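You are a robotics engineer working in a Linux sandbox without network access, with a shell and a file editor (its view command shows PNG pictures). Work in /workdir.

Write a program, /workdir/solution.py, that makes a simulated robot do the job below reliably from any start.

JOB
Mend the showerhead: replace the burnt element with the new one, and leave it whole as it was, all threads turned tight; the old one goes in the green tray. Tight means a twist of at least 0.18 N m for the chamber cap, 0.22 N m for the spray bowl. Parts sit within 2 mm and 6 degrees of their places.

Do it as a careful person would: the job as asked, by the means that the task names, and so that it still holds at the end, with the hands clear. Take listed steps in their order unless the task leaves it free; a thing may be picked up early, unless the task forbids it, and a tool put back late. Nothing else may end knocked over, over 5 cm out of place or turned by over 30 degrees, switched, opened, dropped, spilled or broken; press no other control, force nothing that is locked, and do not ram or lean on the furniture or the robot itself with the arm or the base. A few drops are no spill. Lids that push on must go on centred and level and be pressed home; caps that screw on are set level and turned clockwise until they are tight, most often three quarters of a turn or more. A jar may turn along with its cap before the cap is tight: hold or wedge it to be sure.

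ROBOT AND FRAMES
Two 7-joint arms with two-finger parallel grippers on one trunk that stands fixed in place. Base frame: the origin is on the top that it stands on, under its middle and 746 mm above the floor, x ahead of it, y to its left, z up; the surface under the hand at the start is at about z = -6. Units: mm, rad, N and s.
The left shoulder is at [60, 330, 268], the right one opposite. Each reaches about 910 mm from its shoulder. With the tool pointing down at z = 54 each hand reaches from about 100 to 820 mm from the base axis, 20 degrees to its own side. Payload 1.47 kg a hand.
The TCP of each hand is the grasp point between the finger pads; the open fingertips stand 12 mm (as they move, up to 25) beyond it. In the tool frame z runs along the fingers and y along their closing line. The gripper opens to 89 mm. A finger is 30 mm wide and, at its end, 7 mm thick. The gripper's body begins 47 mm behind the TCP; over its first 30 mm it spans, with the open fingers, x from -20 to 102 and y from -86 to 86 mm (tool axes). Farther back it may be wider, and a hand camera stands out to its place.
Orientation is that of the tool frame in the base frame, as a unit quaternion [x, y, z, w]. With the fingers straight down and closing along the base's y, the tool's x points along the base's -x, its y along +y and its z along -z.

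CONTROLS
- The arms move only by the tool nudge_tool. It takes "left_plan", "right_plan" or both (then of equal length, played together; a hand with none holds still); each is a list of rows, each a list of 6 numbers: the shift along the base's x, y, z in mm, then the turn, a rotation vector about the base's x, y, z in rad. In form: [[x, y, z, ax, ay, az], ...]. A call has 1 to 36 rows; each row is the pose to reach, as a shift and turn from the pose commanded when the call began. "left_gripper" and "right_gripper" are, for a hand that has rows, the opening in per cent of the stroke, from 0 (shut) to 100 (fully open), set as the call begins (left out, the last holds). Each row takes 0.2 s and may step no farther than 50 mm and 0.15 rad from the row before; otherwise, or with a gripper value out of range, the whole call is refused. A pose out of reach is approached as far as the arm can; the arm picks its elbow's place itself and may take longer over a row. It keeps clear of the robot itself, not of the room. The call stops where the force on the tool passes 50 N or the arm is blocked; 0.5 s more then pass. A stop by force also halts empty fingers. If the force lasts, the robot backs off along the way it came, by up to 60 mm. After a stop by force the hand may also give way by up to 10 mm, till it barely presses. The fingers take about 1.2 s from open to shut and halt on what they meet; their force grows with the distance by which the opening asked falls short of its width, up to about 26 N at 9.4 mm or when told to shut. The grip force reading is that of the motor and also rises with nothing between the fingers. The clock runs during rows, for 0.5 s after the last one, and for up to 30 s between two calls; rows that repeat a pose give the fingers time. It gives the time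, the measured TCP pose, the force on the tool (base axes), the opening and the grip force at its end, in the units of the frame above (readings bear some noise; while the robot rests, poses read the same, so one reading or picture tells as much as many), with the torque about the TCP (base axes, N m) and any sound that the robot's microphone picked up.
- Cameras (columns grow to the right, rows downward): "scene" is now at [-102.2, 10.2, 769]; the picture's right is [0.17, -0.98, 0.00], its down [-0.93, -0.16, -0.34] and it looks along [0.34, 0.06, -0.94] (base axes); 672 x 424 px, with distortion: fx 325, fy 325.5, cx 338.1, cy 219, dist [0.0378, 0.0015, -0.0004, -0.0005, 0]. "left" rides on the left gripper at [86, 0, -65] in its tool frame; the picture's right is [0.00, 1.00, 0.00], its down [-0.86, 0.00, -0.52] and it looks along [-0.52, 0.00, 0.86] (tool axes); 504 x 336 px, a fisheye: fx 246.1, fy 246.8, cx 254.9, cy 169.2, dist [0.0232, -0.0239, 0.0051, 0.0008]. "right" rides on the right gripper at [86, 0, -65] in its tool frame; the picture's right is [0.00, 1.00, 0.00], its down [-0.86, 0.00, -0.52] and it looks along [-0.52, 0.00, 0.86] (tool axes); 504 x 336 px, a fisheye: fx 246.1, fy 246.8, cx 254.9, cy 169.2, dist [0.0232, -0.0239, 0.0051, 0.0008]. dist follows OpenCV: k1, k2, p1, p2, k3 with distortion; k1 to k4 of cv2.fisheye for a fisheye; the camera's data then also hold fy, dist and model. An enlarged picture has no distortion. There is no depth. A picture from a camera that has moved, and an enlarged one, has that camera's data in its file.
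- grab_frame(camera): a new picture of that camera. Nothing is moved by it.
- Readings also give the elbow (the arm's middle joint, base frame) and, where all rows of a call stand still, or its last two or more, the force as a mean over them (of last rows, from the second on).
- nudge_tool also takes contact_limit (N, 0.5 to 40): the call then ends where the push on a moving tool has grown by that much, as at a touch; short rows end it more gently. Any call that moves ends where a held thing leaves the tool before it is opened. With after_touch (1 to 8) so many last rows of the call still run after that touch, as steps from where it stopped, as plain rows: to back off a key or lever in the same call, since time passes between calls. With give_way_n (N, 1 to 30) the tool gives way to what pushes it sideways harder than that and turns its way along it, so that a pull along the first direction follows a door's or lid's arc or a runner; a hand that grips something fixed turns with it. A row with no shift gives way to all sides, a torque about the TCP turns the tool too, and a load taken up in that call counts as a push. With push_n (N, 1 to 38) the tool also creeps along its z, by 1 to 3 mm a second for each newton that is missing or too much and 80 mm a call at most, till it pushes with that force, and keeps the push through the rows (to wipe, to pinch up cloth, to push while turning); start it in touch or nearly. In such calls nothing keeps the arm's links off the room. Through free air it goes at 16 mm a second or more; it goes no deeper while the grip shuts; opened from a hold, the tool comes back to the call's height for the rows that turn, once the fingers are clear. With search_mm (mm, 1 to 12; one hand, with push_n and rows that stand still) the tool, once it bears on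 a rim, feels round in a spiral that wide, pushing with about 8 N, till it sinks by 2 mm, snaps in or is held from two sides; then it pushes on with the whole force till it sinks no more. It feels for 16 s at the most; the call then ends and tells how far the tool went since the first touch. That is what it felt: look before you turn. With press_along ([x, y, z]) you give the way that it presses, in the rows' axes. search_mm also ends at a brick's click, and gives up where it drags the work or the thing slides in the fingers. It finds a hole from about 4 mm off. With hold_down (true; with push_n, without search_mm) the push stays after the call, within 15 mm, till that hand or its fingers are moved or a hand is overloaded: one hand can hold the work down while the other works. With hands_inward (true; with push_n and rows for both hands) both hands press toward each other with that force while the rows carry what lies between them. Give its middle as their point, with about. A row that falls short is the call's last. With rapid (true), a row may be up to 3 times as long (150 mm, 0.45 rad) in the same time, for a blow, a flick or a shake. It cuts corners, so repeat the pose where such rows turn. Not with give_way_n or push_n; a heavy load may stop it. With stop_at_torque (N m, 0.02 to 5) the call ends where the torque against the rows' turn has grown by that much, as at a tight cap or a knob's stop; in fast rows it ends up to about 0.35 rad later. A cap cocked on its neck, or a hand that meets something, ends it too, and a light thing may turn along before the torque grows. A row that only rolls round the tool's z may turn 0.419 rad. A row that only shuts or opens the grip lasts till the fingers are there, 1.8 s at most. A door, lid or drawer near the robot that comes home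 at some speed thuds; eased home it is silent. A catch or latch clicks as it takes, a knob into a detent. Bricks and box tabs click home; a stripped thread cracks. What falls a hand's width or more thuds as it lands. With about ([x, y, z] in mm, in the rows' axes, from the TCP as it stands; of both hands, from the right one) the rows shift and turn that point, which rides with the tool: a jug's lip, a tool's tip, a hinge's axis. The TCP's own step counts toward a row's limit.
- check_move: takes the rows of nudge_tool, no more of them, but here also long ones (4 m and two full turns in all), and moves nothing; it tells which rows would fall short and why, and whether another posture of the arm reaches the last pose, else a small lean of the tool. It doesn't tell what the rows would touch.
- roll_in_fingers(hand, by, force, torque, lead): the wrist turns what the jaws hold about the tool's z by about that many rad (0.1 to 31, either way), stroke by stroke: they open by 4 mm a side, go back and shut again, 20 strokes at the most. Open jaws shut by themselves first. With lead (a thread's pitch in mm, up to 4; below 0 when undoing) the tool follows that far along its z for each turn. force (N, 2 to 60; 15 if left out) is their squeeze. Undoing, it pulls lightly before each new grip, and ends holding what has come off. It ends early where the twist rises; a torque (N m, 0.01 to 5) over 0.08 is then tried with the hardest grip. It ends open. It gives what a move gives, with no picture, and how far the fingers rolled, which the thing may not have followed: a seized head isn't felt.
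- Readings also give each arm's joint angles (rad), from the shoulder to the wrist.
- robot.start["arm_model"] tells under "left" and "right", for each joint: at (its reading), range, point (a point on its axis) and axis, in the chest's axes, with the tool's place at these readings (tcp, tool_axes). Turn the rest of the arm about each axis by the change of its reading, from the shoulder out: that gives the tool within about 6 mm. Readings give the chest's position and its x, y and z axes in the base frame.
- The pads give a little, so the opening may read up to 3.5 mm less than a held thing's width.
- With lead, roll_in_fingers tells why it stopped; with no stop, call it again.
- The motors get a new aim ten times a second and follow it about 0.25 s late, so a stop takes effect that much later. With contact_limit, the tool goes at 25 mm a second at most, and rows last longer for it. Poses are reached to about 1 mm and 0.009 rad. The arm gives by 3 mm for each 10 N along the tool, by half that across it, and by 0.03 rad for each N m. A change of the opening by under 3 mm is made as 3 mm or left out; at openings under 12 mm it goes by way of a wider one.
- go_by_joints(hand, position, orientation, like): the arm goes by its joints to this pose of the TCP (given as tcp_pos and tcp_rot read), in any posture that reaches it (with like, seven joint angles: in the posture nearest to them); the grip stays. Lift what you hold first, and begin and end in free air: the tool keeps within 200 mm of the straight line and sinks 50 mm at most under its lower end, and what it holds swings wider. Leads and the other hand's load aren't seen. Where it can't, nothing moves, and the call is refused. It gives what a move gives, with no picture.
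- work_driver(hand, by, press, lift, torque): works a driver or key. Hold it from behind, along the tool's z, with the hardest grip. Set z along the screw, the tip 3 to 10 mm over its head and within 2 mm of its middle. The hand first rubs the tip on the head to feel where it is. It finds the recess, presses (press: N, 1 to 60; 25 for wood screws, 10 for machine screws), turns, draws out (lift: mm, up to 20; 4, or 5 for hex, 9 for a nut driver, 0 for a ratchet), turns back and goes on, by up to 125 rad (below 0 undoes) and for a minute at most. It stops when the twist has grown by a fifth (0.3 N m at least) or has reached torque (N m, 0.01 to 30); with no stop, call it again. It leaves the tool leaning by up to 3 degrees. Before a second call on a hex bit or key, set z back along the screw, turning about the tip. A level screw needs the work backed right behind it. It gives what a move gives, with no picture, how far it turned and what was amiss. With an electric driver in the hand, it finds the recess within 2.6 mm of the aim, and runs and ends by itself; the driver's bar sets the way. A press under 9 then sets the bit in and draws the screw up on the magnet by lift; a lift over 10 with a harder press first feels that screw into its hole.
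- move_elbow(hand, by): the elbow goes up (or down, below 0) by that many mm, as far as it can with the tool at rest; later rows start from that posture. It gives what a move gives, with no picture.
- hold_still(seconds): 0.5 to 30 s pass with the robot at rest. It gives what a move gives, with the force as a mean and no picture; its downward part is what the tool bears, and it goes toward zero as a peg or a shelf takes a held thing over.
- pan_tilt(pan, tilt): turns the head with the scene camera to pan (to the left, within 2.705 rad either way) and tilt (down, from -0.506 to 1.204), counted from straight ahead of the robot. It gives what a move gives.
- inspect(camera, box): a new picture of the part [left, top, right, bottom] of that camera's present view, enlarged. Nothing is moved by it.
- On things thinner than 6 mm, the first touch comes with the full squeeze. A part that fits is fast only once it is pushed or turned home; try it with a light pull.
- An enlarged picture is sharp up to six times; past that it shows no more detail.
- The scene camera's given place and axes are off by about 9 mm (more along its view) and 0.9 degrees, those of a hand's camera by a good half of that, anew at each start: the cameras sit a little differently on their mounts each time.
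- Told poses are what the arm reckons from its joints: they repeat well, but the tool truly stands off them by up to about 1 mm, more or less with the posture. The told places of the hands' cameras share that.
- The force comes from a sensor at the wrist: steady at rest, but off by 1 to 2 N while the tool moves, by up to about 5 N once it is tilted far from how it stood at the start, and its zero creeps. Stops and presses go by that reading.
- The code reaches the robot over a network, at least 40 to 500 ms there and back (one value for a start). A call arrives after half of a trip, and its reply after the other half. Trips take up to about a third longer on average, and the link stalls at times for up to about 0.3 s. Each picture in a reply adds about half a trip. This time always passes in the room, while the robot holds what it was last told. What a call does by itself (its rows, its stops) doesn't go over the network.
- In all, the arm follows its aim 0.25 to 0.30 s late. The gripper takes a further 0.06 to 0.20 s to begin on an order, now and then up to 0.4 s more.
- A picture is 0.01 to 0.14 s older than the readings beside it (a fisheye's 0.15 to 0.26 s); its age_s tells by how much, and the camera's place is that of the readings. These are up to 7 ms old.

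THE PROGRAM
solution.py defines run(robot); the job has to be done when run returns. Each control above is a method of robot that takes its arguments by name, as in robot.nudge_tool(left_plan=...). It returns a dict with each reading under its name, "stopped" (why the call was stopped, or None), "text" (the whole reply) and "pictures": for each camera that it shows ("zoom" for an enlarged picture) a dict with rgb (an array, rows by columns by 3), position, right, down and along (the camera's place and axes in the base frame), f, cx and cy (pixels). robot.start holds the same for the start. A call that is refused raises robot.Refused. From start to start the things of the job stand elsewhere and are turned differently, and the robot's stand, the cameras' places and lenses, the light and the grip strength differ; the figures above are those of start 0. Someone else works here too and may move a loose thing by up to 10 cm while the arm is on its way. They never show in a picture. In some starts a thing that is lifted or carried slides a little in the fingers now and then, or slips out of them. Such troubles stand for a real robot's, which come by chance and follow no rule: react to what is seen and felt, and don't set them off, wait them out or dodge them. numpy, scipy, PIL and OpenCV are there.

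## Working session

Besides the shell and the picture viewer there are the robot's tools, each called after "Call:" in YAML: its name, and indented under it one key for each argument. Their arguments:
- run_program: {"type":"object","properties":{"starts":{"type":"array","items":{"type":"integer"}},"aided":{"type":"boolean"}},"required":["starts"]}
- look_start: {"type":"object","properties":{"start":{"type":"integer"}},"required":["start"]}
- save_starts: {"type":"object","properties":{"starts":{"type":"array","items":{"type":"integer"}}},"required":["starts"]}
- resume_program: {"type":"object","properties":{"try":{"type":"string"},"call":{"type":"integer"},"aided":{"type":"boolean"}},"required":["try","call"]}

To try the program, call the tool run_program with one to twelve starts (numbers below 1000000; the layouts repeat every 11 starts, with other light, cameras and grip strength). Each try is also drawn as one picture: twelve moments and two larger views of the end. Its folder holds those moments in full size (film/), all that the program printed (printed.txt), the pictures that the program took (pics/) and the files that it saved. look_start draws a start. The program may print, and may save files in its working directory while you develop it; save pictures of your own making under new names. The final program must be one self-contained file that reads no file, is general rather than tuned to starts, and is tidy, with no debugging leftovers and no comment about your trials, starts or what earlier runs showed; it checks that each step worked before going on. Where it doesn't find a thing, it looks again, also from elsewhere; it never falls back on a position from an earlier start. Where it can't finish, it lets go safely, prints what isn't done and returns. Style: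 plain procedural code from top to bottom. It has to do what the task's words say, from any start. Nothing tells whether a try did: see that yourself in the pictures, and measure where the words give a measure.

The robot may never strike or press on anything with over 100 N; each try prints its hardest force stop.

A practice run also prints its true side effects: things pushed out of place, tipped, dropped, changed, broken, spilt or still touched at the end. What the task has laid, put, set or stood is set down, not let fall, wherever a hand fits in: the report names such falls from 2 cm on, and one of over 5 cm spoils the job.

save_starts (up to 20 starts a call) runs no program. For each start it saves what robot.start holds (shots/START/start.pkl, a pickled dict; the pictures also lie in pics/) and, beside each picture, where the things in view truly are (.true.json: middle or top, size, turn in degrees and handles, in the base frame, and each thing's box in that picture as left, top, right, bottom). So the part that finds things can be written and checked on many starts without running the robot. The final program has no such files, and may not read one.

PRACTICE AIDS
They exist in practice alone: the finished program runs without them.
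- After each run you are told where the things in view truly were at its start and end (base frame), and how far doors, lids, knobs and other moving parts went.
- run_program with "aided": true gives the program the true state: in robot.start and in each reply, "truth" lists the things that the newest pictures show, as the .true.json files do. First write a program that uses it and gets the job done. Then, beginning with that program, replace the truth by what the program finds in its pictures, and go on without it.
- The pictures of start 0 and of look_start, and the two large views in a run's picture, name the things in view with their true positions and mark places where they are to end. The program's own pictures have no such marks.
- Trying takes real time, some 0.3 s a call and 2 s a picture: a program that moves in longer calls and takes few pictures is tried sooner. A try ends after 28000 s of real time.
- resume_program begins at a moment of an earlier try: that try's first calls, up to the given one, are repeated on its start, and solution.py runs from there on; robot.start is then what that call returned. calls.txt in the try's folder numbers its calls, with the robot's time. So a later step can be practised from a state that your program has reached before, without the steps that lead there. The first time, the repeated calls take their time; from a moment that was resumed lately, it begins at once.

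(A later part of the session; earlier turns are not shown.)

```bash
cd /workdir && cat src/70_looking.py
```

```text
# ---------------------------------------------------------------- looking for things

HEAD_TILT = 1.2
LOOKING_DOWN = 0.35
SYMMETRY = {'body': 1, 'leaflet': 1, 'block': 4}
HUES = {'cap': (-0.7, 0, 0.7), 'disc': (0.35, 0, -0.35), 'tray': (-1, 1, 0)}
PRINTED_DISC_AND_CAP = [(0, -150, 198), (0, -54, 208)]
BEHIND_LEAFLET = moved(upright(400, 0, 0), brick(500, 1000, -100, 1200))
CLOSE_BY = 18.0


def note_cameras(w, pictures):
    """Keep where the cameras sit: that of the scene in the base frame, a hand's in its tool frame."""
    for name, picture in pictures.items():
        camera = w.cameras.setdefault(name, SimpleNamespace(fix=np.eye(4), doubt=12.0))
        camera.mount = np.linalg.inv(w.pose.get(name, np.eye(4))) @ pose_in(picture)
        camera.f, camera.centre = picture['f'], np.array([picture['cx'], picture['cy']])
        camera.size, camera.fisheye = np.array(picture['rgb'].shape[1::-1]), picture.get('model') == 'fisheye'


def is_calibrated(w, hand):
    return w.cameras[hand].doubt < 1


def raw_pixels(w, name, points):
    """About where points lie in a camera's whole picture."""
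    camera = w.cameras[name]
    p = apply(np.linalg.inv(w.pose.get(name, np.eye(4)) @ camera.mount @ camera.fix), points)
    angle = np.arctan2(np.linalg.norm(p[:, :2], axis=1), p[:, 2])[:, None]
    return camera.centre + camera.f * unit(p[:, :2]) * (angle if camera.fisheye else np.tan(np.minimum(angle, 1.3)))


def zoom(w, name, points):
    """An enlarged view of the points, as far as the camera has them in its field; None if it has none."""
    camera, pixels = w.cameras[name], raw_pixels(w, name, points)
    rim = np.array([50 * camera.fisheye, 0])
    low, high = np.clip([pixels.min(0) - 6, pixels.max(0) + 6], rim, camera.size - rim)
    if (high - low).min() < 12:
        return None
    half = np.maximum((high - low) / 2, min(0.4 * (high - low).max(), camera.size[1] / 2))
    half = np.maximum(half, camera.size[0] / 12)
    middle = np.clip((low + high) / 2, half, camera.size - half)
    box = np.r_[middle - half, middle + half].round().astype(int).tolist()
    picture = command(w, 'inspect', camera=name, box=box)['pictures']['zoom']
    return view_from(picture, camera.fix, robot_solids(w, name))


def turn_head(w, point):
    camera = w.cameras['scene']
    if np.abs(raw_pixels(w, 'scene', [point]) / camera.size - 0.5).max() > 0.3:
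        x, y, _ = point - camera.mount[:3, 3]
        pan = float(np.clip(np.arctan2(y, x), -2.7, 2.7))
        command(w, 'pan_tilt', pan=pan, tilt=HEAD_TILT)
        note_cameras(w, command(w, 'grab_frame', camera='scene')['pictures'])


def hover(w, hand, point, distance, pitch=LOOKING_DOWN, roll=0.0):
    """Bring a hand's camera to where it sees a point, as nearly as may be in the way asked. True if it is there."""
    make_way(w, [OTHER[hand]])
    mount = w.cameras[hand].mount
    gaze, poses, costs = apply(mount, (0, -0.2 * distance, distance)), [], []
    for turn, *aside in product(np.arange(0, 6.2, 0.39), (0, -0.25, 0.25), (0, -0.25, 0.25), (0, 0.4)):
        axes = rot_z(turn) @ DOWN @ rot_y(pitch)
        poses.append(frame(point - axes @ gaze + distance * np.array(aside), axes))
        costs.append(20 * np.linalg.norm(aside))
    stations = np.array([station_of(hand, T) for T in poses])
    gaps = arm_gaps(w, hand, usual_postures(hand, stations), w.opening[hand])
    eyes = np.array([(T @ mount)[:3, 3] for T in poses])
    usable = (gaps > 10) & (inside_table(w, eyes[:, :2]) > -200)
    usable &= ~hidden_by(solids_of(w.things) + TRUNK + ARM_FEET, point, eyes)
    costs = costs + 10 * np.abs(stations[:, 3] - roll) - np.minimum(gaps, 35)
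    return any(travel(w, hand, station) for station in stations[usable][np.argsort(costs[usable])][:12:4])


def rest_height(w, name):
    return w.table + (PARTS[name].seat if name in w.mounted else 0)


def is_astray(w, name, T):
    """Whether a loose part at this pose does anything else than stand on the table."""
    return name in PARTS and name not in w.mounted and (tilt_of(T) > 0.1 or T[2, 3] > w.table + 5)


def attitudes_of(w, name):
    """Poses with the heights and leans in which a thing is looked for. A lost part may lie, lean or perch."""
    if name in w.lost and name in PARTS and name not in w.mounted:
        leans = rot_y(LEANS[name] + [way.tilt for way in WAYS_TO_LIE[name]]) @ rot_z(np.pi / 2)
        return ([upright(0, 0, w.table + height) for height in PERCHES[name]]
                + [frame((0, 0, w.table - (surface_points(name) @ lean[2]).min()), lean) for lean in leans])
    if name == 'body' or (name in w.things and is_astray(w, name, w.things[name])):
        return [w.things[name]]
    return [upright(0, 0, rest_height(w, name))]


def all_but(w, name):
    """The solids that may hide a thing. A lost element is not looked for where the other one is."""
    solids = solids_of(with_loads(w, HANDS), but=[name, 'tray'] + (w.mounted + ['body']) * (name == 'bowl'))
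    if name in w.lost and name == 'old element':
        solids.append(moved(w.things['new element'], drum(28, 0, 100)))
    if name in w.lost and name == 'new element':
        solids.append(moved(w.things['tray'], brick(130, 100, 0, 70)))
    return solids


def has_hue(view, name, T):
    """Whether the picture has the thing's colours where it would be."""
    if name == 'leaflet':
        orange, blue = sample(view.image, project(view, apply(T @ PAGE, PRINTED_DISC_AND_CAP))[None])[0]
        return (orange - blue) @ HUES['disc'] > 0.12
    shape = surface_points(name)
    points = apply(T, 0.6 * shape + 0.4 * shape[:32].mean(0))
    colours = sample(view.image, project(view, points)[None])[0][in_sight(view, points)]
    if name in HUES:
        return (colours @ HUES[name] > 0.12).sum() > 0.4 * len(colours)
    return (colours @ HUES['tray'] > 0.2).sum() < 0.6 * len(colours)


def likeness(view, model, T, solids, share=1.0):
    """How much the picture looks like the thing at this pose; zero if under a share of what is convincing."""
    score = match(view, model, T, solids) * has_hue(view, model.name, T)
    return score * (score > share * model.least_match)


def best_fit(view, name, poses, play, reach, solids=(), pivot=None):
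    """Fit a thing from each of the poses. Gives the best result if that is convincing, else None."""
    best, best_score = None, 0
    for T in poses:
        model = model_of(name, T)
        T = fit(view, model, T, play, reach, solids, pivot)
        if name == 'bowl' and not lies(T):
            model.edges = np.vstack([model.edges] + NOZZLES)
            T = fit(view, model, T, play, 3.0, solids, pivot)
        score = likeness(view, model, T, solids) / model.least_match
        if score > best_score:
            best, best_score = T, score
    log(None, 'best fit', name, best is not None, best_score)  # dbg
    return best


def guesses(view, name, attitude, near, radius, pitch, doubt, solids):
    """Poses round a place, in this attitude but at any yaw, at which a thing seems to be; the likeliest first."""
    model, attitude = model_of(name, attitude), frame((*-middle_of(name, attitude), 0)) @ attitude
    edges = placed(attitude, [model.edges])
    lever = np.linalg.norm(np.cross(np.cross((0, 0, 1), edges[:, :3]), edges[:, 3:6]), axis=1).max()
    period = 2 * np.pi / (SYMMETRY.get(name, 2) if tilt_of(attitude) < 0.1 else 1)
    yaws = [0] if name == 'body' else np.linspace(0, period, 1 + int(period * lever / pitch / 1.5), endpoint=False)
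    top = np.r_[near, edges[:, 2].max()]
    layer = pitch * np.linalg.norm(top - view.pose[:3, 3]) / np.abs(surface_points(name)[:, 1]).max()
    steps, count = np.arange(-radius, radius + pitch, pitch), round(1.7 * doubt / layer)
    shifts = np.array(list(product(steps, steps, 0.8 * layer * np.arange(-count, count + 1))))
    if radius > 50 and name in PARTS:
        shifts = shifts[in_sight(view, top + shifts, solids)]
    return search(view, model, np.r_[near, 0] + shifts, pitch, yaws, attitude) if len(shifts) else []


def with_spins(name, attitudes, count):
    """The attitudes, the tilted ones also spun on the thing's own axis if that changes its looks."""
    spins = np.linspace(0, np.pi, count, endpoint=False)[1:]
    return attitudes + [T @ upright(0, 0, 0, spin) for T, spin in product(attitudes, spins)
                        if tilt_of(T) > 0.1 and ('element' in name or (name == 'bowl' and not lies(T)))]


def spot(w, camera, name, near, radius, tilt=0.0, attitudes=None):
    """Look for a thing within a radius of a place. Gives its pose, or None."""
    attitudes, shape, near = attitudes or attitudes_of(w, name), surface_points(name), near[:2]
    shapes = np.vstack([apply(T, shape) - (*middle_of(name, T), 0) for T in attitudes])
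    size, span = np.abs(shape[:, 1]).max(), np.linalg.norm(shapes[:, :2], axis=1).max()
    field = radius + (span if name in PARTS else min(1.4 * size, span))
    view = zoom(w, camera, np.vstack([ring(field, z, 16, *near)[:, :3] for z in np.sort(shapes[:, 2])[[0, -1]]]))
    if view is None:
        return None
    doubt, distance = w.cameras[camera].doubt, np.linalg.norm(np.r_[near, attitudes[0][2, 3]] - view.pose[:3, 3])
    astray, close = any(is_astray(w, name, T) for T in attitudes), radius <= CLOSE_BY + doubt
    pitch = np.clip(max(radius / 25, doubt / 6, astray * size / 12), max(1.2, size / 50), min(size / 7, 12))
    tilt = max(tilt, 0.15 * astray)
    play = np.array([10, 10, doubt + 100 * tilt, tilt, tilt, 0.003 if name == 'body' else 0.3])
    reach, others = max(2.5, pitch * view.f / distance), all_but(w, name)
    poses = [T for attitude in with_spins(name, attitudes, 8 if close else 3)
             for T in guesses(view, name, attitude, near, radius, pitch, doubt, others)[:4 if close else 12]]
    if close:
        return best_fit(view, name, poses, play, reach, others)
    poses = [fit(view, model_of(name, T), T, play, reach, others) for T in poses]
    scores = np.array([likeness(view, model_of(name, T), T, others, 0.7) * (1 - 0.12 * lies(T)) for T in poses])
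    log(w, 'spot', camera, name, near, radius, np.sort(scores)[::-1][:4])  # dbg
    for _ in range(3):
        if not scores.any():
            break
        lead = poses[scores.argmax()]
        T = spot(w, camera, name, middle_of(name, lead), CLOSE_BY, tilt, [lead] if astray else None)
        if T is not None:
            return T
        scores *= [apart(lead, other) > CLOSE_BY or lies(other) != lies(lead) for other in poses]
    return None


def tiles_round(near, width, radius):
    steps = width * np.arange(-(radius // width), radius // width + 1)
    offsets = sorted(product(steps, steps), key=np.linalg.norm)
    return [near + offset for offset in np.array(offsets) if np.linalg.norm(offset) <= radius]


def free_hands(w, point):
    """The hands that may go and look at a point, the handier one first."""
    return sorted((hand for hand in HANDS if hand != w.holder), key=lambda hand: (
        abs(np.linalg.norm(point[:2] - SHOULDER[hand][:2]) - 420) + 20 * w.cameras[hand].doubt))


def scan(w, camera, name, near, radius):
    """Look round a place; for a lost element a quarter at a time, as it takes fine detail to know one that lies."""
    if name in w.lost and 'element' in name:
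        for corner in product((-radius / 2, radius / 2), repeat=2):
            yield spot(w, camera, name, near + corner, radius / 2)
    else:
        yield spot(w, camera, name, near, radius)


def sightings(w, name, near, radius, hand_near):
    """Poses at which a thing seems to be: seen by a hand that is near, from the head, then from above."""
    if hand_near:
        yield from scan(w, hand_near, name, near, 120)
    tiles = tiles_round(near, 400, radius)
    for some in (tiles[:1], tiles[1:]):
        make_way(w, HANDS)
        for tile in some:
            turn_head(w, np.r_[tile, w.table + 60])
            yield from scan(w, 'scene', name, tile, 210)
        for tile in some:
            for hand in free_hands(w, tile):
                if hover(w, hand, np.r_[tile, w.table + 140], 330):
                    yield from scan(w, hand, name, tile, 210)


def move_showerhead(w, motion):
    for name in w.mounted + ['body']:
        if name in w.things:
            T = motion @ w.things[name]
            w.things[name] = upright(*T[:2, 3], rest_height(w, name), yaw_of(T))


def note_pose(w, name, T):
    """Keep where a thing was seen, turned as little as its symmetry allows from how it was before.
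    A part that is screwed on also tells where the body is."""
    before = w.things.get(name, T)
    spin = yaw_of(np.linalg.inv(before) @ T)
    if not lies(T) and not (name in PARTS and PARTS[name].round):
        spin -= wrap(spin, 2 * np.pi / SYMMETRY.get(name, 2))
    T = T @ upright(0, 0, 0, -spin)
    if name == 'body':
        move_showerhead(w, T @ np.linalg.inv(before))
    elif name in w.mounted and name in TIGHT_TWIST:
        move_showerhead(w, frame(T[:3, 3] - before[:3, 3]))
    w.things[name] = T if is_astray(w, name, T) else upright(*T[:2, 3], rest_height(w, name), yaw_of(T))
    w.lost.pop(name, None)
    log_seen(w, name, before, T)  # dbg


def look_closely(w, hand, name):
    """Measure a thing where it is thought to be. False if it isn't there."""
    if name in w.mounted and 'element' in name:
        name = 'body'
    T = spot(w, hand, name, middle_of(name, w.things[name]), CLOSE_BY)
    if T is not None and is_calibrated(w, hand):
        note_pose(w, name, T)
    return T is not None


def seek(w, name, near, radius, hand_near=None):
    """Look for a thing round a place, and make sure of it from close by. True if found."""
    for sighting in sightings(w, name, near, radius, hand_near):
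        if sighting is None:
            continue
        top = np.r_[middle_of(name, sighting), apply(sighting, surface_points(name))[:, 2].max() + 3]
        for hand, roll in product(free_hands(w, top), (0, 1.5)):
            T = spot(w, hand, name, top, 30) if hover(w, hand, top, 240, roll=roll) else None
            if T is not None:
                note_pose(w, name, T)
                return True
    return False


def find(w, name, hand_near=None):
    """Look for a thing that isn't where it was, if need be with both hands."""
    if name not in w.lost:
        w.lost[name] = middle_of(name, w.things[name])
    near = w.lost[name]
    found = seek(w, name, near, 0 if w.holder else 600, hand_near)
    if not found and w.holder:
        release_pipe(w)
        found = seek(w, name, near, 600)
    require(found, f'the {name} is nowhere to be seen')


def measure_load(w, hand):
    """See how the load sits in the fingers. One that isn't about where it should be counts as askew."""
    load, tool = w.load[hand], w.pose[hand]
    T = tool @ load.in_tool
    shape = apply(T, surface_points(load.name))
    view = zoom(w, hand, np.vstack([shape, shape - (0, 0, 14)]))
    slides = [x * tool[:3, 0] - (0, 0, drop) for x, drop in product(range(-5, 6), range(-3, 14))]
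    poses = search(view, model_of(load.name), T[:3, 3] + np.array(slides), 1, [yaw_of(T)])
    play = np.array([3, 0.3, 4, 0.005, 0.04, 0.01])
    seen = best_fit(view, load.name, [T] + poses, play, 4.0, pivot=tool @ frame((0, 0, 18)))
    log_held(w, hand, seen)  # dbg
    load.askew = seen is None
    if not load.askew:
        load.in_tool = np.linalg.inv(tool) @ seen


def fit_camera(w, hand):
    """Find how a hand's camera truly sits, and the table's height, from views of the bowl. True if they agree."""
    camera, views = w.cameras[hand], []
    for way in ((270, 0.2, 0), (190, 0, -2.3), (190, 0.4, -0.9), (190, -0.3, 0.5), (190, 0, 1.9)):
        if hover(w, hand, apply(w.things['bowl'], (0, 0, 92)), *way):
            T = spot(w, hand, 'bowl', w.things['bowl'][:2, 3], 30, tilt=0.03)
            if T is not None:
                told = w.pose[hand] @ camera.mount
                views.append((told, np.linalg.inv(told @ camera.fix) @ T))
                note_pose(w, 'bowl', T)

    def misses(x):
        bowls = [told @ from_step(x[:6]) @ seen for told, seen in views]
        rows = [np.r_[T[:3, 3] - x[6:9], T[:2, 2], wrap(yaw_of(T) - x[9], np.pi)] for T in bowls]
        return np.r_[np.ravel(rows / np.repeat([0.4, 0.004], 3)), x[:6] / np.repeat([5, 0.008], 3),
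                     (x[8] - rest_height(w, 'bowl')) / w.cameras[OTHER[hand]].doubt ** 2]

    if len(views) < 4:
        return False
    result = least_squares(misses, np.r_[np.zeros(6), w.things['bowl'][:3, 3], yaw_of(w.things['bowl'])])
    log(w, 'calibrated', hand, len(views), result.x * np.r_[1, 1, 1, 57, 57, 57, 1, 1, 1, 57], np.abs(result.fun).max())  # dbg
    if np.abs(result.fun).max() > 7:
        return False
    camera.fix, camera.doubt = from_step(result.x[:6]), 0.7
    rise = result.x[8] - rest_height(w, 'bowl')
    w.table, w.things = w.table + rise, {name: raised(T, rise) for name, T in w.things.items()}
    note_pose(w, 'bowl', upright(*result.x[6:]))
    return True


def calibrate(w, hand):
    """Calibrate a hand's camera, if that isn't done yet. True if it is."""
    for _ in range(3):
        if is_calibrated(w, hand) or fit_camera(w, hand):
            return True
        find(w, 'bowl')
    return False


def find_pipe(w, hand):
    """The pose of the body under the bowl, or None if its pipe isn't seen."""
    model = SimpleNamespace(edges=EDGES['body'][-1], solids=[])
    for roll in (0, 1.6, -1.6):
        if hover(w, hand, apply(w.things['bowl'], (0, 0, 95)), 250, roll=roll) and look_closely(w, hand, 'bowl'):
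            place = np.r_[w.things['bowl'][:2, 3], w.table]
            bowl = [moved(frame(place), drum(58, 0, 120))]
            view = zoom(w, hand, place + ring(140, 25, 16)[:, :3])
            poses = search(view, model, place[None], 4, np.radians(range(0, 360, 2)))
            poses = [fit(view, model, T, np.array([0, 0, 0, 0, 0, 0.1]), 4, bowl) for T in poses]
            scores = [match(view, model, T, bowl) for T in poses]
            log(w, 'pipe', np.sort(scores)[::-1])  # dbg
            if max(scores) > model_of('body').least_match:
                return poses[np.argmax(scores)]
    return None


def locate_showerhead(w):
    """Find the closed showerhead and measure its pose from close by."""
    for _ in range(3):
        find(w, 'bowl')
        for hand in free_hands(w, w.things['bowl'][:3, 3]):
            body = find_pipe(w, hand) if calibrate(w, hand) else None
            rest(w, hand)
            if body is not None:
                w.things['body'] = body
                w.things.update({name: seat_of(w, name) for name in w.mounted if name != 'bowl'})
                log_seen(w, 'body', body, body)  # dbg
                return
    raise RuntimeError('the showerhead can not be made out')


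def look_for_leaflet(w, places, radius):
    for place in places:
        turn_head(w, np.r_[place, w.table + 130])
        T = spot(w, 'scene', 'leaflet', place, radius)
        if T is not None:
            note_pose(w, 'leaflet', T)
            w.unknown = [moved(w.things['leaflet'], BEHIND_LEAFLET)]
            return


def correct_scene_camera(w):
    """Shift the scene camera so that it sees the bowl where the hand's camera does."""
    bowl, camera = w.things['bowl'][:3, 3], w.cameras['scene']
    turn_head(w, bowl)
    T = spot(w, 'scene', 'bowl', bowl, 40)
    if T is not None:
        camera.fix, camera.doubt = frame((bowl - T[:3, 3]) @ camera.mount[:3, :3]), 4.0
        if 'leaflet' in w.things:
            look_for_leaflet(w, [w.things['leaflet'][:2, 3]], 40)


def survey(w):
    """Clear the view, and find everything that stands on the table."""
    for hand in HANDS:
        move_straight(w, hand, raised(w.pose[hand], max(0, 400 - w.pose[hand][2, 3])), 40, opening=40)
    w.unknown = [moved(upright(550, 0, 0), brick(600, 1400, 0, 270))]
    for hand in sorted(HANDS, key=lambda hand: -w.pose[hand][1, 3] * SHOULDER[hand][1]):
        rest(w, hand)
    w.unknown = []
    look_for_leaflet(w, [(400, 0), (-400, 0), (0, 600), (0, -600)], 450)
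    w.lost['bowl'] = np.array([200, 50])
    locate_showerhead(w)
    correct_scene_camera(w)
    near = apply(w.things['body'], (-130, 0, 0))[:2]
    for name in ('tray', 'new element'):
        if not seek(w, name, near, 600):
            w.lost[name] = near
            find(w, name)
    seek(w, 'block', w.things['tray'][:2, 3], 400)
    make_way(w, HANDS)


def tray_is_filled(w, hand):
    """Look whether something as big as an element lies on the tray's green floor."""
    hover(w, hand, apply(w.things['tray'], (0, 0, 40)), 220)
    if not look_closely(w, hand, 'tray'):
        return False
    points = apply(w.things['tray'], list(product(range(-52, 53, 2), range(-38, 39, 2), [22])))
    view = zoom(w, hand, points)
    green = sample(view.image, project(view, points)[None])[0][in_sight(view, points)] @ HUES['tray']
    log(w, 'in tray', np.median(green), [4 * (green < k * np.median(green)).sum() for k in (0, 0.15, 0.3)])  # dbg
    return 4 * (green < 0.15 * np.median(green)).sum() > 400
```

```bash
cd /workdir && cat src/80_handling.py src/83_threads.py src/86_holding.py src/90_job.py
```

```text
# ---------------------------------------------------------------- picking and placing

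def lower_until_touch(w, hand, T, beyond, force=2.5):
    """Go down on the vertical through a pose, slowly near it, till the tool's load touches something."""
    if w.pose[hand][2, 3] > T[2, 3] + 7 and not move_straight(w, hand, raised(T, 5), 4, contact_limit=force):
        return True
    settle(w, hand, raised(T, w.pose[hand][2, 3] - T[2, 3]))
    return not move_straight(w, hand, raised(T, -beyond), 0.7, contact_limit=force)


def shut_on(w, hand, width):
    set_fingers(w, hand, 0)
    return -3.5 < w.opening[hand] - width < 2


def go_down_and_grip(w, hand, T, up, width):
    """Come to a pose from the direction up, and grip. If that fails the hand goes back, open."""
    far, near = (frame(height * up) @ T for height in (LOOK_HEIGHT - 15, 8))
    settle(w, hand, far)
    if move_straight(w, hand, near, 5, contact_limit=4):
        settle(w, hand, near)
        touched = not move_straight(w, hand, T, 3, contact_limit=4)
        if is_at(w, hand, T):
            settle(w, hand, frame(2 * up) @ w.pose[hand] if touched else T)
            w.unloaded[hand] = weigh(w, hand)
            if shut_on(w, hand, width):
                return True
            log(w, 'shut to', w.opening[hand])  # dbg
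            set_fingers(w, hand, max(width, w.opening[hand]) + FINGER_PLAY)
    log(w, 'GRIP FAILED', hand, w.opening[hand], w.force[hand], step_between(T, w.pose[hand])[:3])  # dbg
    move_straight(w, hand, raised(far, 15))
    return False


def grip(w, hand, name, way):
    """Look at a part from just above and, if it is where expected, grip it in the way given. True if so."""
    set_fingers(w, hand, way.width + FINGER_PLAY)
    if way.gap < 0 or not travel(w, hand, way.station, LOOK_HEIGHT):
        w.barred.append(way.station)
        return False
    expected = w.things[name]
    if not look_closely(w, hand, name):
        w.lost[name] = middle_of(name, expected)
        return False
    seen = w.things[name]
    step = step_between(expected, seen)
    if np.linalg.norm(step[:3]) > 5 or np.linalg.norm(step[3:]) > 0.15:
        return False
    T = pose_at(hand, station_of(hand, seen @ np.linalg.inv(expected) @ pose_at(hand, way.station)))
    up = np.array([0, 0, 1]) if lies(seen) else seen[:3, 2]
    if go_down_and_grip(w, hand, T @ from_step([0, 0, 0, np.arcsin(T[:3, 1] @ up), 0, 0]), up, way.width):
        return True
    if is_astray(w, name, seen):
        w.barred.append(way.station)
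    return False


def pick(w, hand, name, way):
    """Grip a part and make it the hand's load. True if the hand has it."""
    if not grip(w, hand, name, way):
        return False
    origin = w.things.pop(name)
    w.load[hand] = SimpleNamespace(name=name, origin=origin, in_tool=np.linalg.inv(w.pose[hand]) @ origin,
                                   width=w.opening[hand])
    return True


def lift(w, hand):
    """Lift the load clear. True if it came along."""
    name = w.load[hand].name
    on_table = name not in w.mounted and not is_astray(w, name, w.load[hand].origin)
    clear = raised(w.pose[hand], PARTS[name].slide + 12 if on_table else PARTS[name].clear)
    lifted = any(move_straight(w, hand, clear, 5, contact_limit=limit) for limit in (6, 15))
    require(lifted, f'the {name} is caught on something')
    w.mounted = [part for part in w.mounted if part != name]
    return still_holds(w, hand)


def let_go(w, hand):
    w.things = with_loads(w, [hand])
    del w.load[hand]
    set_fingers(w, hand, w.opening[hand] + FINGER_PLAY)
    move_straight(w, hand, raised(w.pose[hand], LOOK_HEIGHT), 12)


def hand_over(w, giver):
    """Turn a load that had fallen over upright in free air, and take it from above with the other hand."""
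    taker, name = OTHER[giver], w.load[giver].name
    for posture in islice(plan_offers(w, giver), 0, 12, 2):
        if rest(w, taker) and take_posture(w, giver, posture):
            log(w, 'offered', posture, load_pose(w, giver)[:3, 3])  # dbg
            w.things[name] = load_pose(w, giver)
            if any(name not in w.lost and pick(w, taker, name, plan_grip(w, taker, name)) for _ in range(4)):
                del w.load[giver]
                set_fingers(w, giver, w.opening[giver] + FINGER_PLAY)
                move_straight(w, giver, w.pose[giver] @ frame((0, 0, -50)), 10)
                lift(w, taker)
                rest(w, giver)
                return
            del w.things[name]
            w.lost.pop(name, None)
        if not still_holds(w, giver):
            return
    raise RuntimeError(f'the {name} can not be turned upright')


def carry_over(w, hand, place, ways, height, to_body=False):
    """Bring the load above a place on the table or the body. Gives the tool pose that puts it there, or None."""
    load, but = w.load[hand], (w.mounted + ['body']) * to_body
    for attempt in range(5):
        stations = stations_round(hand, place, np.linalg.inv(load.in_tool), ways)
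        if to_body and load.name in TIGHT_TWIST:
            stations = stations[(w.site.hold.rolls[0] < stations[:, 3]) & (stations[:, 3] < w.site.hold.rolls[1])]
        favour = 15 if attempt or (to_body and load.name == 'bowl') else 0
        station, gap = roomiest(w, hand, stations, w.opening[hand] + FINGER_PLAY, but, favour)
        arrived = gap > 3 and travel(w, hand, station, height)
        if not still_holds(w, hand) or gap <= 3:
            return None
        if not arrived:
            w.barred.append(station)
            continue
        place, body = pose_at(hand, station) @ load.in_tool, w.things['body']
        measure_load(w, hand)
        if to_body and load.askew:
            return None
        if to_body and load.name != 'bowl':
            if not look_closely(w, hand, 'body') and not w.holder:
                find(w, 'body', hand)
                make_way(w, HANDS)
            place = w.things['body'] @ np.linalg.inv(body) @ place
        place = upright(*place[:3, 3], yaw_of(place))
        goal = place @ np.linalg.inv(load.in_tool)
        if is_at(w, hand, raised(goal, height), 6, 0.06):
            settle(w, hand, raised(goal, height))
            return goal
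    return None


def lay_aside(w, hand):
    """Stand the load on a free spot of the table. True if it is seen to stand there."""
    name = w.load[hand].name
    for place in free_spots(w, name):
        T = carry_over(w, hand, place, ANY_WAY, 70)
        touched = T is not None and lower_until_touch(w, hand, T, 8)
        if not still_holds(w, hand):
            return False
        log(w, 'set down', touched, load_pose(w, hand)[2, 3] - w.table, w.force[hand])  # dbg
        if touched and load_pose(w, hand)[2, 3] < w.table + (45 if w.load[hand].askew else 5):
            let_go(w, hand)
            return look_closely(w, hand, name)
        if T is not None:
            move_straight(w, hand, raised(T, 70))
    raise RuntimeError(f'there is no place to set down the {name}')


def put_in_tray(w, hand):
    """Lay the load in the tray. True if it is seen to lie there."""
    station, gap = plan_tray(w, hand, w.load[hand].in_tool, w.opening[hand] + FINGER_PLAY)
    if gap < 3:
        lay_aside(w, hand)
        return False
    arrived = travel(w, hand, station, LOOK_HEIGHT)
    if not still_holds(w, hand):
        return tray_is_filled(w, hand)
    if not arrived or not look_closely(w, hand, 'tray'):
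        w.barred.append(station)
        if arrived:
            find(w, 'tray', hand)
        return False
    T = pose_at(hand, station)
    off_middle = apply(np.linalg.inv(w.things['tray']) @ T @ w.load[hand].in_tool, (0, 0, 28))
    touched = (np.abs(off_middle[:2]) < (45, 28)).all() and lower_until_touch(w, hand, T, 12)
    log(w, 'tray', station, gap, off_middle, touched, w.pose[hand][2, 3] - T[2, 3])  # dbg
    if not still_holds(w, hand) or not touched or w.pose[hand][2, 3] > T[2, 3] + 12:
        move_straight(w, hand, raised(T, LOOK_HEIGHT))
        return hand not in w.load and tray_is_filled(w, hand)
    let_go(w, hand)
    w.lost['old element'] = w.things.pop('old element')[:2, 3]
    return tray_is_filled(w, hand)
# ---------------------------------------------------------------- threads and seats

ROLLING_OPENING = 72.0
THREAD_TURN = 9.33


def turn_tool(w, hand, angle, rise=0.0, stride=0.13, **options):
    return nudge(w, hand, np.outer(eased(abs(angle) / stride), [0, 0, rise, 0, 0, angle]), **options)


def roll_of(w, hand):
    return station_of(hand, w.pose[hand])[3]


def regrip(w, hand, angle):
    """Open, roll round the threaded load, and grip it again, squarely and on the body's axis."""
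    load, T = w.load[hand], load_pose(w, hand)
    part, axis = PARTS[load.name], w.things['body'][:2, 3]
    station = np.r_[axis, T[2, 3] + part.grip, roll_of(w, hand) + angle, 0]
    push = w.force[hand][2] - w.unloaded[hand]
    nudge(w, hand, [[0, 0, 0.3 * max(push, 0), 0, 0, 0]])
    set_fingers(w, hand, ROLLING_OPENING)
    require(not turn_tool(w, hand, angle, stride=0.3), f'the hand met something as it rolled round the {load.name}')
    settle(w, hand, pose_at(hand, station))
    w.unloaded[hand] = weigh(w, hand)
    require(shut_on(w, hand, part.width), f'the {load.name} is no longer between the fingers')
    load.in_tool = np.linalg.inv(pose_at(hand, station)) @ upright(*axis, T[2, 3], yaw_of(T))


def comes_off(w, hand):
    """Pull lightly at the threaded load. True if nothing but its weight holds it."""
    T = w.pose[hand]
    rose = move_straight(w, hand, raised(T, 4), 0.7, contact_limit=3)
    log(w, 'pull', rose, w.unloaded[hand] - w.force[hand][2], w.pose[hand][2, 3] - T[2, 3])  # dbg
    if rose and w.unloaded[hand] - weigh(w, hand) < PARTS[w.load[hand].name].weight + 1.2:
        return True
    move_straight(w, hand, T)
    return False


def turning_grip(w, hand, name):
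    """The grip on a threaded part that leaves the longest stroke for undoing it."""
    low = w.site.hold.rolls[0]
    stations = stations_round(hand, w.things[name], grips_for(name)[0][0], 64 if PARTS[name].round else 2)
    costs = (stations[:, 3] - low) % (2 * np.pi) + 10 * is_barred(w, stations)
    return SimpleNamespace(station=stations[costs.argmin()], width=PARTS[name].width, gap=1)


def unscrew(w, hand):
    """Turn the load off its neck."""
    name, turned = w.load[hand].name, 0
    while turned < 10 * np.pi:
        angle = np.clip(w.site.hold.rolls[1] - roll_of(w, hand), 0.05, np.pi)
        stopped = turn_tool(w, hand, angle, THREAD_PITCH * angle / (2 * np.pi), stop_at_torque=1.5)
        log(w, 'undo', angle, stopped, w.force[hand], w.twist[hand], w.pose[hand][:3, 3])  # dbg
        require(not stopped, f'the {name} does not turn')
        turned += angle
        if turned > 1.4 * np.pi and comes_off(w, hand):
            return
        regrip(w, hand, -np.pi)
    raise RuntimeError(f'the {name} does not come off')


def screw_tight(w, hand):
    """Turn the load, which rests on its neck, clockwise. True once it takes the twist asked for."""
    name, turned, slowly_until = w.load[hand].name, 0, 0
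    held_at = np.linalg.inv(w.load[hand].in_tool)[:3, 3]
    if np.linalg.norm(held_at - (0, 0, PARTS[name].grip)) > 2.5 or abs(w.pose[hand][2, 0]) > 0.04:
        regrip(w, hand, 0)
    while turned < 10 * np.pi:
        roll = roll_of(w, hand)
        room = roll - w.site.hold.rolls[0]
        if room < 0.1:
            regrip(w, hand, np.pi)
            continue
        if turned < slowly_until:
            turn_tool(w, hand, -0.05, stride=0.025)
            if w.twist[hand] >= TIGHT_TWIST[name]:
                log(w, 'tight', turned, w.twist[hand], w.force[hand])  # dbg
                return True
        elif turn_tool(w, hand, -min(np.pi, room), stride=0.1, push_n=4, stop_at_torque=0.08):
            slowly_until = turned + roll - roll_of(w, hand) + 0.7
        turned += max(roll - roll_of(w, hand), 0.02)
        log(w, 'do up', turned, w.force[hand], w.twist[hand], w.pose[hand][:3, 3])  # dbg
    return False


def off_seat(w, hand):
    """How far the load stands above its seat."""
    return load_pose(w, hand)[2, 3] - seat_of(w, w.load[hand].name)[2, 3]


def is_seated(w, hand, name):
    """Look whether a part that was just let go sits in its place; in doubt, also from other sides."""
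    for roll in (None, -1.0, 1.0):
        if roll is None or hover(w, hand, apply(seat_of(w, name), (0, 0, PARTS[name].grip)), 200, roll=roll):
            if name != 'bowl':
                look_closely(w, hand, 'body')
            seat = seat_of(w, name)
            T = spot(w, hand, name, seat[:2, 3], CLOSE_BY, tilt=0.02)
            log(w, 'SEAT', name, *([None] if T is None else (T[:3, 3] - seat[:3, 3], np.degrees(tilt_of(T)))))  # dbg
            if T is not None and np.abs(T[:3, 3] - seat[:3, 3]).max() < 3 and tilt_of(T) < 0.08:
                return True
    return False


def mount(w, hand):
    """Put the load in its place on the body. True if it is there; if it jams, the hand takes it up again."""
    name, T = w.load[hand].name, None
    held_squarely = w.opening[hand] < PARTS[name].width + 5 and tilt_of(w.load[hand].in_tool) > np.pi - 0.2
    if name not in TIGHT_TWIST or (w.holder and held_squarely):
        T = carry_over(w, hand, seat_of(w, name), 2 if 'element' in name else ANY_WAY, PARTS[name].clear, True)
    if T is None:
        if hand in w.load:
            lay_aside(w, hand)
        return False
    lower_until_touch(w, hand, raised(T, 9), 12)
    if not still_holds(w, hand):
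        return False
    log(w, 'touch', name, off_seat(w, hand), w.force[hand])  # dbg
    w.mounted.append(name)
    if off_seat(w, hand) > (8 if name in TIGHT_TWIST else 3):
        nudge(w, hand, np.zeros((5, 6)), push_n=8, search_mm=4)
        log(w, 'searched', name, off_seat(w, hand), w.force[hand])  # dbg
    if name in TIGHT_TWIST:
        tight = screw_tight(w, hand)
        home = tight and off_seat(w, hand) < 3
        if not home:
            unscrew(w, hand)
    else:
        nudge(w, hand, np.zeros((5, 6)), push_n=8)
        home = off_seat(w, hand) < 3
    log(w, 'seated', name, off_seat(w, hand), w.force[hand])  # dbg
    if not home:
        lift(w, hand)
        return False
    let_go(w, hand)
    return is_seated(w, hand, name)
# ---------------------------------------------------------------- the showerhead as a whole

def shift_showerhead(w, goal):
    """Slide the closed showerhead by its rib to another pose, or as near to it as the arms can."""
    for _ in range(5):
        step = step_between(w.things['body'], goal)
        ways = {hand: plan_shift(w, hand, goal, 4) for hand in HANDS}
        hand = max(HANDS, key=lambda hand: ways[hand].merit - w.cameras[hand].doubt)
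        if len(ways[hand].stations) < 2 or (np.linalg.norm(step[:2]) < 8 and abs(step[5]) < 0.06):
            return
        if calibrate(w, hand) and grip(w, hand, 'bowl', plan_shift(w, hand, goal, 4)):
            start = w.pose[hand]
            way = [pose_at(hand, above(station, 0.5)) for station in plan_shift(w, hand, goal, 4).stations]
            while way and not (is_at(w, hand, way[0]) and within_reach(w, hand, way + [raised(way[-1], LOOK_HEIGHT)])):
                way.pop()
            play(w, hand, way, contact_limit=8)
            log(w, 'shifted', len(way), w.force[hand], w.twist[hand])  # dbg
            move_showerhead(w, w.pose[hand] @ np.linalg.inv(start))
            set_fingers(w, hand, PARTS['bowl'].width + FINGER_PLAY)
            move_straight(w, hand, raised(w.pose[hand], LOOK_HEIGHT), 12)
            look_closely(w, hand, 'bowl')
        rest(w, hand)
        if 'bowl' in w.lost:
            locate_showerhead(w)


def release_pipe(w):
    hand, w.holder = w.holder, None
    if hand:
        set_fingers(w, hand, HOLD_OPENING)
        move_straight(w, hand, w.pose[hand] @ frame((0, 0, -50)), 10)
        rest(w, hand)


def hold_pipe(w):
    """Grip the pipe with the hand that doesn't work. True if it holds."""
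    hand, hold = OTHER[w.site.worker], w.site.hold
    T = hold_pose(w.things['body'], *hold.lean)
    rest(w, w.site.worker)
    set_fingers(w, hand, HOLD_OPENING)
    before = nearest_posture(hand, T @ frame((0, 0, -50)), hold.posture)
    if before is None or not take_posture(w, hand, before):
        rest(w, hand)
        return False
    w.holder = hand
    if move_straight(w, hand, T, 5, contact_limit=6):
        settle(w, hand, T)
        if shut_on(w, hand, 22):
            log(w, 'hold', w.opening[hand], w.force[hand], w.posture[hand], hold.posture)  # dbg
            return True
    release_pipe(w)
    return False


def take_hold(w):
    """See to it that the showerhead stands where both arms have room, and is held there."""
    if w.holder and apart(w.things['body'], w.site.body) < 10:
        return
    release_pipe(w)
    for attempt in range(6):
        make_way(w, HANDS)
        site = plan_site(w, 10 if attempt else 4)
        require(site is not None, 'there is no room to hold and turn the showerhead')
        log(w, 'site', site.worker, step_between(w.things['body'], site.body), site.hold.gap)  # dbg
        w.site = site
        if site.away:
            shift_showerhead(w, site.body)
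        elif calibrate(w, site.worker) and hold_pipe(w):
            return
        elif 'bowl' in w.mounted:
            locate_showerhead(w)
        else:
            find(w, 'body')
    raise RuntimeError('the showerhead can not be held by its pipe')
# ---------------------------------------------------------------- the job

def hand_for(w, name):
    """The hand that is to take a part: if it has room the working one, but the other one for a part that lies."""
    first = OTHER[w.site.worker] if lies(w.things[name]) else w.site.worker
    make_way(w, [OTHER[first]])
    if (name in w.mounted and name in TIGHT_TWIST) or (first != w.holder and plan_grip(w, first, name).gap > 3):
        return first
    make_way(w, HANDS)
    release_pipe(w)
    gaps = {hand: plan_grip(w, hand, name).gap for hand in HANDS}
    hand = max(HANDS, key=lambda hand: min(gaps[hand], 8) + 5 * (hand == first))
    require(gaps[hand] > 0, f'neither hand has room to take the {name}')
    if not is_astray(w, 'bowl', w.things['bowl']):
        require(calibrate(w, OTHER[w.site.worker]), 'the second hand camera can not be calibrated')
    return hand


def fetch(w, name):
    """Try to take a part into a hand, upright, from wherever it is."""
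    if name in w.lost:
        find(w, name, w.site.worker)
    hand, lying = hand_for(w, name), lies(w.things[name])
    if name in TIGHT_TWIST and hand == w.site.worker and not is_astray(w, name, w.things[name]):
        take_hold(w)
        hand = w.site.worker
    make_way(w, [OTHER[hand]])
    screwed_on = name in w.mounted and name in TIGHT_TWIST
    if pick(w, hand, name, turning_grip(w, hand, name) if screwed_on else plan_grip(w, hand, name)):
        if screwed_on:
            unscrew(w, hand)
        if lift(w, hand) and lying:
            hand_over(w, hand)


def move_part(w, name, deliver):
    """Fetch a part and deliver it, starting over from where things stand till that has worked."""
    for _ in range(12):
        if not w.load:
            fetch(w, name)
        for hand in list(w.load):
            if deliver(w, hand):
                w.lost.pop(name, None)
                return
    raise RuntimeError(f'the {name} could not be brought to its place')


def set_down_loads(w):
    """Free the hands: a part on the body stays there, one that lay is laid back, any other is stood on the table."""
    for hand, load in list(w.load.items()):
        if lies(load.origin):
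            T = load.origin @ np.linalg.inv(load.in_tool)
            require(travel(w, hand, station_of(hand, T), LOOK_HEIGHT), f'the {load.name} can not be laid back')
            lower_until_touch(w, hand, T, 3)
        if lies(load.origin) or load.name in w.mounted:
            let_go(w, hand)
        else:
            lay_aside(w, hand)


def withdraw(w):
    set_down_loads(w)
    make_way(w, HANDS)
    release_pipe(w)


def run(robot):
    w = SimpleNamespace(robot=robot, pose={}, posture={}, opening={}, force={}, twist={}, unloaded={}, cameras={},
                        things={}, mounted=['old element', 'cap', 'disc', 'bowl'], lost={}, load={}, unknown=[],
                        table=-5.0, holder=None, barred=[], seat_yaw={})
    take_readings(w, robot.start)
    note_cameras(w, robot.start['pictures'])
    w.aim = dict(w.pose)
    steps = [('take off the spray bowl', 'bowl', lay_aside),
             ('take off the baffle disc', 'disc', lay_aside),
             ('take off the chamber cap', 'cap', lay_aside),
             ('lay the burnt element in the tray', 'old element', put_in_tray),
             ('plug in the new element', 'new element', mount),
             ('screw the chamber cap tight', 'cap', mount),
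             ('put back the baffle disc', 'disc', mount),
             ('screw the spray bowl tight', 'bowl', mount)]
    try:
        survey(w)
        home = w.things['body']
        w.seat_yaw['bowl'] = yaw_of(w.things['bowl']) - yaw_of(home) + THREAD_TURN
        take_hold(w)
        while steps:
            move_part(w, *steps[0][1:])
            del steps[0]
        withdraw(w)
        shift_showerhead(w, home)
    except (RuntimeError, robot.Refused) as trouble:
        print(f'Stopped: {trouble}.')
        try:
            withdraw(w)
        except (RuntimeError, robot.Refused) as trouble:
            print(f'The hands are not clear: {trouble}.')
    except Exception:  # dbg
        crashed()  # dbg
    print('Not done: ' + ', '.join(step[0] for step in steps) + '.' if steps else 'The showerhead is mended.')
    report(w)  # dbg
```

```bash
cd /workdir && cat dev/lg.sh dev/plan.py dev/drop.py dev/vlib.py dev/s0.py; ls runs | tail -14
```

```text
#!/bin/bash
# usage: lg.sh start pattern
d=$(ls -d /workdir/runs/*_start$1 | tail -1); grep -E "$2" $d/log.txt | cut -c1-${3:-150}
PLAN = {'bowl': ['tip', 'here', 'body', '', '', ''], 'disc': ['tip', 'here', 'body', '', '', '', ''], 'cap': ['tip', 'here', 'body', '', '', '', ''], 'old element': ['tip', 'here', '', '', ''], 'new element': ['tip', 'here', '', '']}
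# practice only: let parts fall on purpose to exercise the recovery
RNG = None; DROPS = {}
def drop_it(w, hand, how):
    name = w.load[hand].name
    if how == 'here':
        st = station_of(hand, w.pose[hand])
    for place in free_spots(w, 'bowl') + free_spots(w, 'cap'):
        if how == 'here': break
        if how == 'body':
            place = w.things['body'] @ upright(*RNG.uniform(-25, 25, 2), 0); pitches = [0]; zs = [PARTS[name].seat + PARTS[name].clear + PARTS[name].grip]
        elif how in ('block', 'tray'):
            place = w.things[how] @ upright(*RNG.uniform(-45, 45, 2), 0); pitches = [0]; zs = [60 + PARTS[name].grip]
        else:
            pitches = {'bowl': (2.7, -2.7, 2.4, -2.4), 'disc': (2.4, -2.4, 2.1, -2.1), 'cap': (1.3, 1.1)}.get(name, (1.0, 0.7, -0.6)); zs = {'bowl': (250,), 'disc': (200, 260)}.get(name, (80, 110))
        sts = np.array([(*place[:2, 3], w.table + z, r, p) for z in zs for p in pitches for r in RNG.permutation(np.linspace(-2.6, 2.6, 14))])
        g = arm_gaps(w, hand, usual_postures(hand, sts), 80)
        if any(travel(w, hand, s) for s in sts[g > 15][:3]): break
    else:
        print('could not drop', name); return
    if hand not in w.load: return
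    T = load_pose(w, hand); set_fingers(w, hand, 85); command(w, 'hold_still', seconds=3)
    w.lost[name] = T[:2, 3]; del w.load[hand]; move_straight(w, hand, raised(w.pose[hand], 60)); command(w, 'grab_frame', camera=hand); t = DBG.now.get(name, {})
    print('DROP', name, how, T[:3, 3].round(), '->', t.get('centre'), t.get('tilt'), DBG.calls); log(w, 'DROP', name, how)
_fetch = fetch
def fetch(w, name):
    global RNG
    if RNG is None:
        RNG = np.random.default_rng(int(abs(w.robot.start['left_tcp_pos'][0]) * 10))
        for n, hows in PLAN.items(): DROPS[n] = str(RNG.choice(hows))
    _fetch(w, name)
    if w.load and DROPS.get(name):
        drop_it(w, list(w.load)[0], DROPS.pop(name))
_hand_over = hand_over
def hand_over(w, giver):
    c = DBG.calls; n = w.load[giver].name; _hand_over(w, giver); print('HANDED', n, list(w.load), c, DBG.calls)
import pickle,glob,time,sys
for f in sorted(glob.glob('/workdir/src/*.py')): exec(open(f).read())
np.set_printoptions(precision=2, suppress=True, linewidth=200)
exec(open('/workdir/dev/dbg.py').read().split('def note_truth')[0].replace("open('log.txt', 'w')","sys.stdout"))
def load_shots(d):
    S=pickle.load(open(d+'/shots.pkl','rb'))
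    for s in S: s['dir']=d
    return S
def view_of_shot(s,fix=None):
    p=dict(s['pic']); p['rgb']=cv2.imdecode(p['rgb'],1)
    w=SimpleNamespace(pose=s['pose'],posture=s['posture'],opening=s['opening'])
    v=view_from(p,s.get('fix',np.eye(4)) if fix is None else fix,robot_solids(w,s['camera'])); v.rgb=p['rgb']; return v
def draw(v,model,T,solids=(),size=400,crop=True,text='',im=None,col=(0,255,0)):
    pts,n=outline(v,model,T); seen=in_sight(v,pts,solids); px=project(v,pts)
    if crop:
        c=(px.min(0)+px.max(0))/2; h=(px.max(0)-px.min(0)).max()*0.62
    else: h=max(v.rgb.shape)/2; c=np.array([h,h])
    k=size/2/h; M=np.array([[k,0,size/2-k*c[0]],[0,k,size/2-k*c[1]]])
    if im is None:
        im=cv2.warpAffine(v.rgb[...,::-1].copy(),M,(size,size),flags=cv2.INTER_CUBIC); im=(255*(im/max(np.percentile(im,99.5),1)).clip(0,1)**0.8).astype(np.uint8)
    q=px*k+M[:,2]
    for p,m,s in zip(q,n,seen):
        t=np.array([-m[1],m[0]])*2
        cv2.line(im,tuple(((p-t)*16).astype(int).tolist()),tuple(((p+t)*16).astype(int).tolist()),col if s else (0,0,255),1,cv2.LINE_AA,4)
    cv2.putText(im,text,(3,14),0,0.45,(0,255,255),1); return im
def sheet(ims,cols,out='/tmp/v.png'):
    ims=list(ims)
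    while len(ims)%cols: ims.append(0*ims[0])
    cv2.imwrite(out,np.vstack([np.hstack(ims[i:i+cols]) for i in range(0,len(ims),cols)]))
def offline_fix(S,hand):
    V=[]
    for s in S:
        if s['tag']=='spot bowl' and s['camera']==hand and s['doubt']>1 and s['radius']<=30:
            v=view_of_shot(s,np.eye(4)); T=true_pose(s['truth']['bowl']); m=model_of({'bowl':np.eye(4)})
            pl=T[:3,3]+np.array(list(product(np.arange(-20,21,1.2),np.arange(-20,21,1.2),[0])))
            F=best_fit(v,'bowl',search(v,m,pl,1.2,[yaw_of(T)])[:3],np.array([10,10,12,.03,.03,.1]),4)
            if F is not None: V.append((v.pose,np.linalg.inv(v.pose)@F))
    if len(V)<4: return None
    tb=true_table(S)
    def mis(x):
        rows=[np.r_[b[:3,3]-x[6:9],b[:2,2],wrap(yaw_of(b)-x[9],np.pi)] for b in [t@from_step(x[:6])@s for t,s in V[-5:]]]
        return np.r_[np.ravel(rows/np.repeat([.4,.004],3)),x[:6]/np.repeat([5,.008],3),(x[8]-tb-44.7)/.2]
    return from_step(least_squares(mis,np.r_[np.zeros(6),T[:3,3],yaw_of(T)]).x[:6])
def true_table(S):
    t=S[3]['truth']; return (t['body']['foot_top_z'][0]+t['bowl']['centre'][2]-89.4+t['bowl']['foot_top_z'][1]-133.8)/3
def world_of(s):
    return SimpleNamespace(pose=s['pose'],posture=s['posture'],opening=s['opening'],things=dict(s['things']),mounted=s['mounted'],table=s['table'],load={h:SimpleNamespace(**l) for h,l in s['load'].items()},cameras={s['camera']:SimpleNamespace(doubt=s['doubt'])})
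exec(open('/workdir/dev/vlib.py').read())
def states(d):
    S=pickle.load(open('/workdir/runs/'+d+'/states.pkl','rb'))
    for s in S.values(): s['w']=SimpleNamespace(**pickle.loads(s['w']))
    return S
def show(S,a,b,hand):
    for c in range(a,b+1):
        if c in S:
            s=S[c]; w=s['w']; like=s['arguments'].get('like')
            print(c,s['control'][:5],w.posture[hand],w.pose[hand][:3,3].round(),'tilt',round(180-np.degrees(tilt_of(w.pose[hand]))),'gap',arm_gaps(w,hand,w.posture[hand][None],w.opening[hand]).round(), '' if like is None else np.abs(JOINT_SENSE[hand]*like-w.posture[hand]).max().round(2))
def why(w,hand,st,opening,skip=()):
    q=usual_postures(hand,np.array([above(np.array(st,float),h) for h in (0,30,60)])); c,r=arm_balls(hand,np.nan_to_num(q),opening)
    out={}
    for n,sol in [(n,solids_of({n:T})) for n,T in w.things.items() if n not in skip]+[('trunk',TRUNK),('unk',w.unknown)]:
        g=(distance_to(sol,c)-r).min(0); out[n]=(round(float(g.min())),int(g.argmin())) if sol else (99,0)
    out['self']=(float(room_gaps(w,hand,q,opening,[]).min().round()),); out['other']=(round(float(ball_gaps(c,r,*present_balls(w,OTHER[hand])).min())),)
    print('  ',hand,np.array(st).round(2),q[0],{k:v for k,v in out.items() if v[0]<8})
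034_start45
034_start8
035_start40
035_start45
036_start0
036_start1
036_start10
036_start2
036_start3
036_start4
036_start5
036_start6
036_start7
036_start9
```

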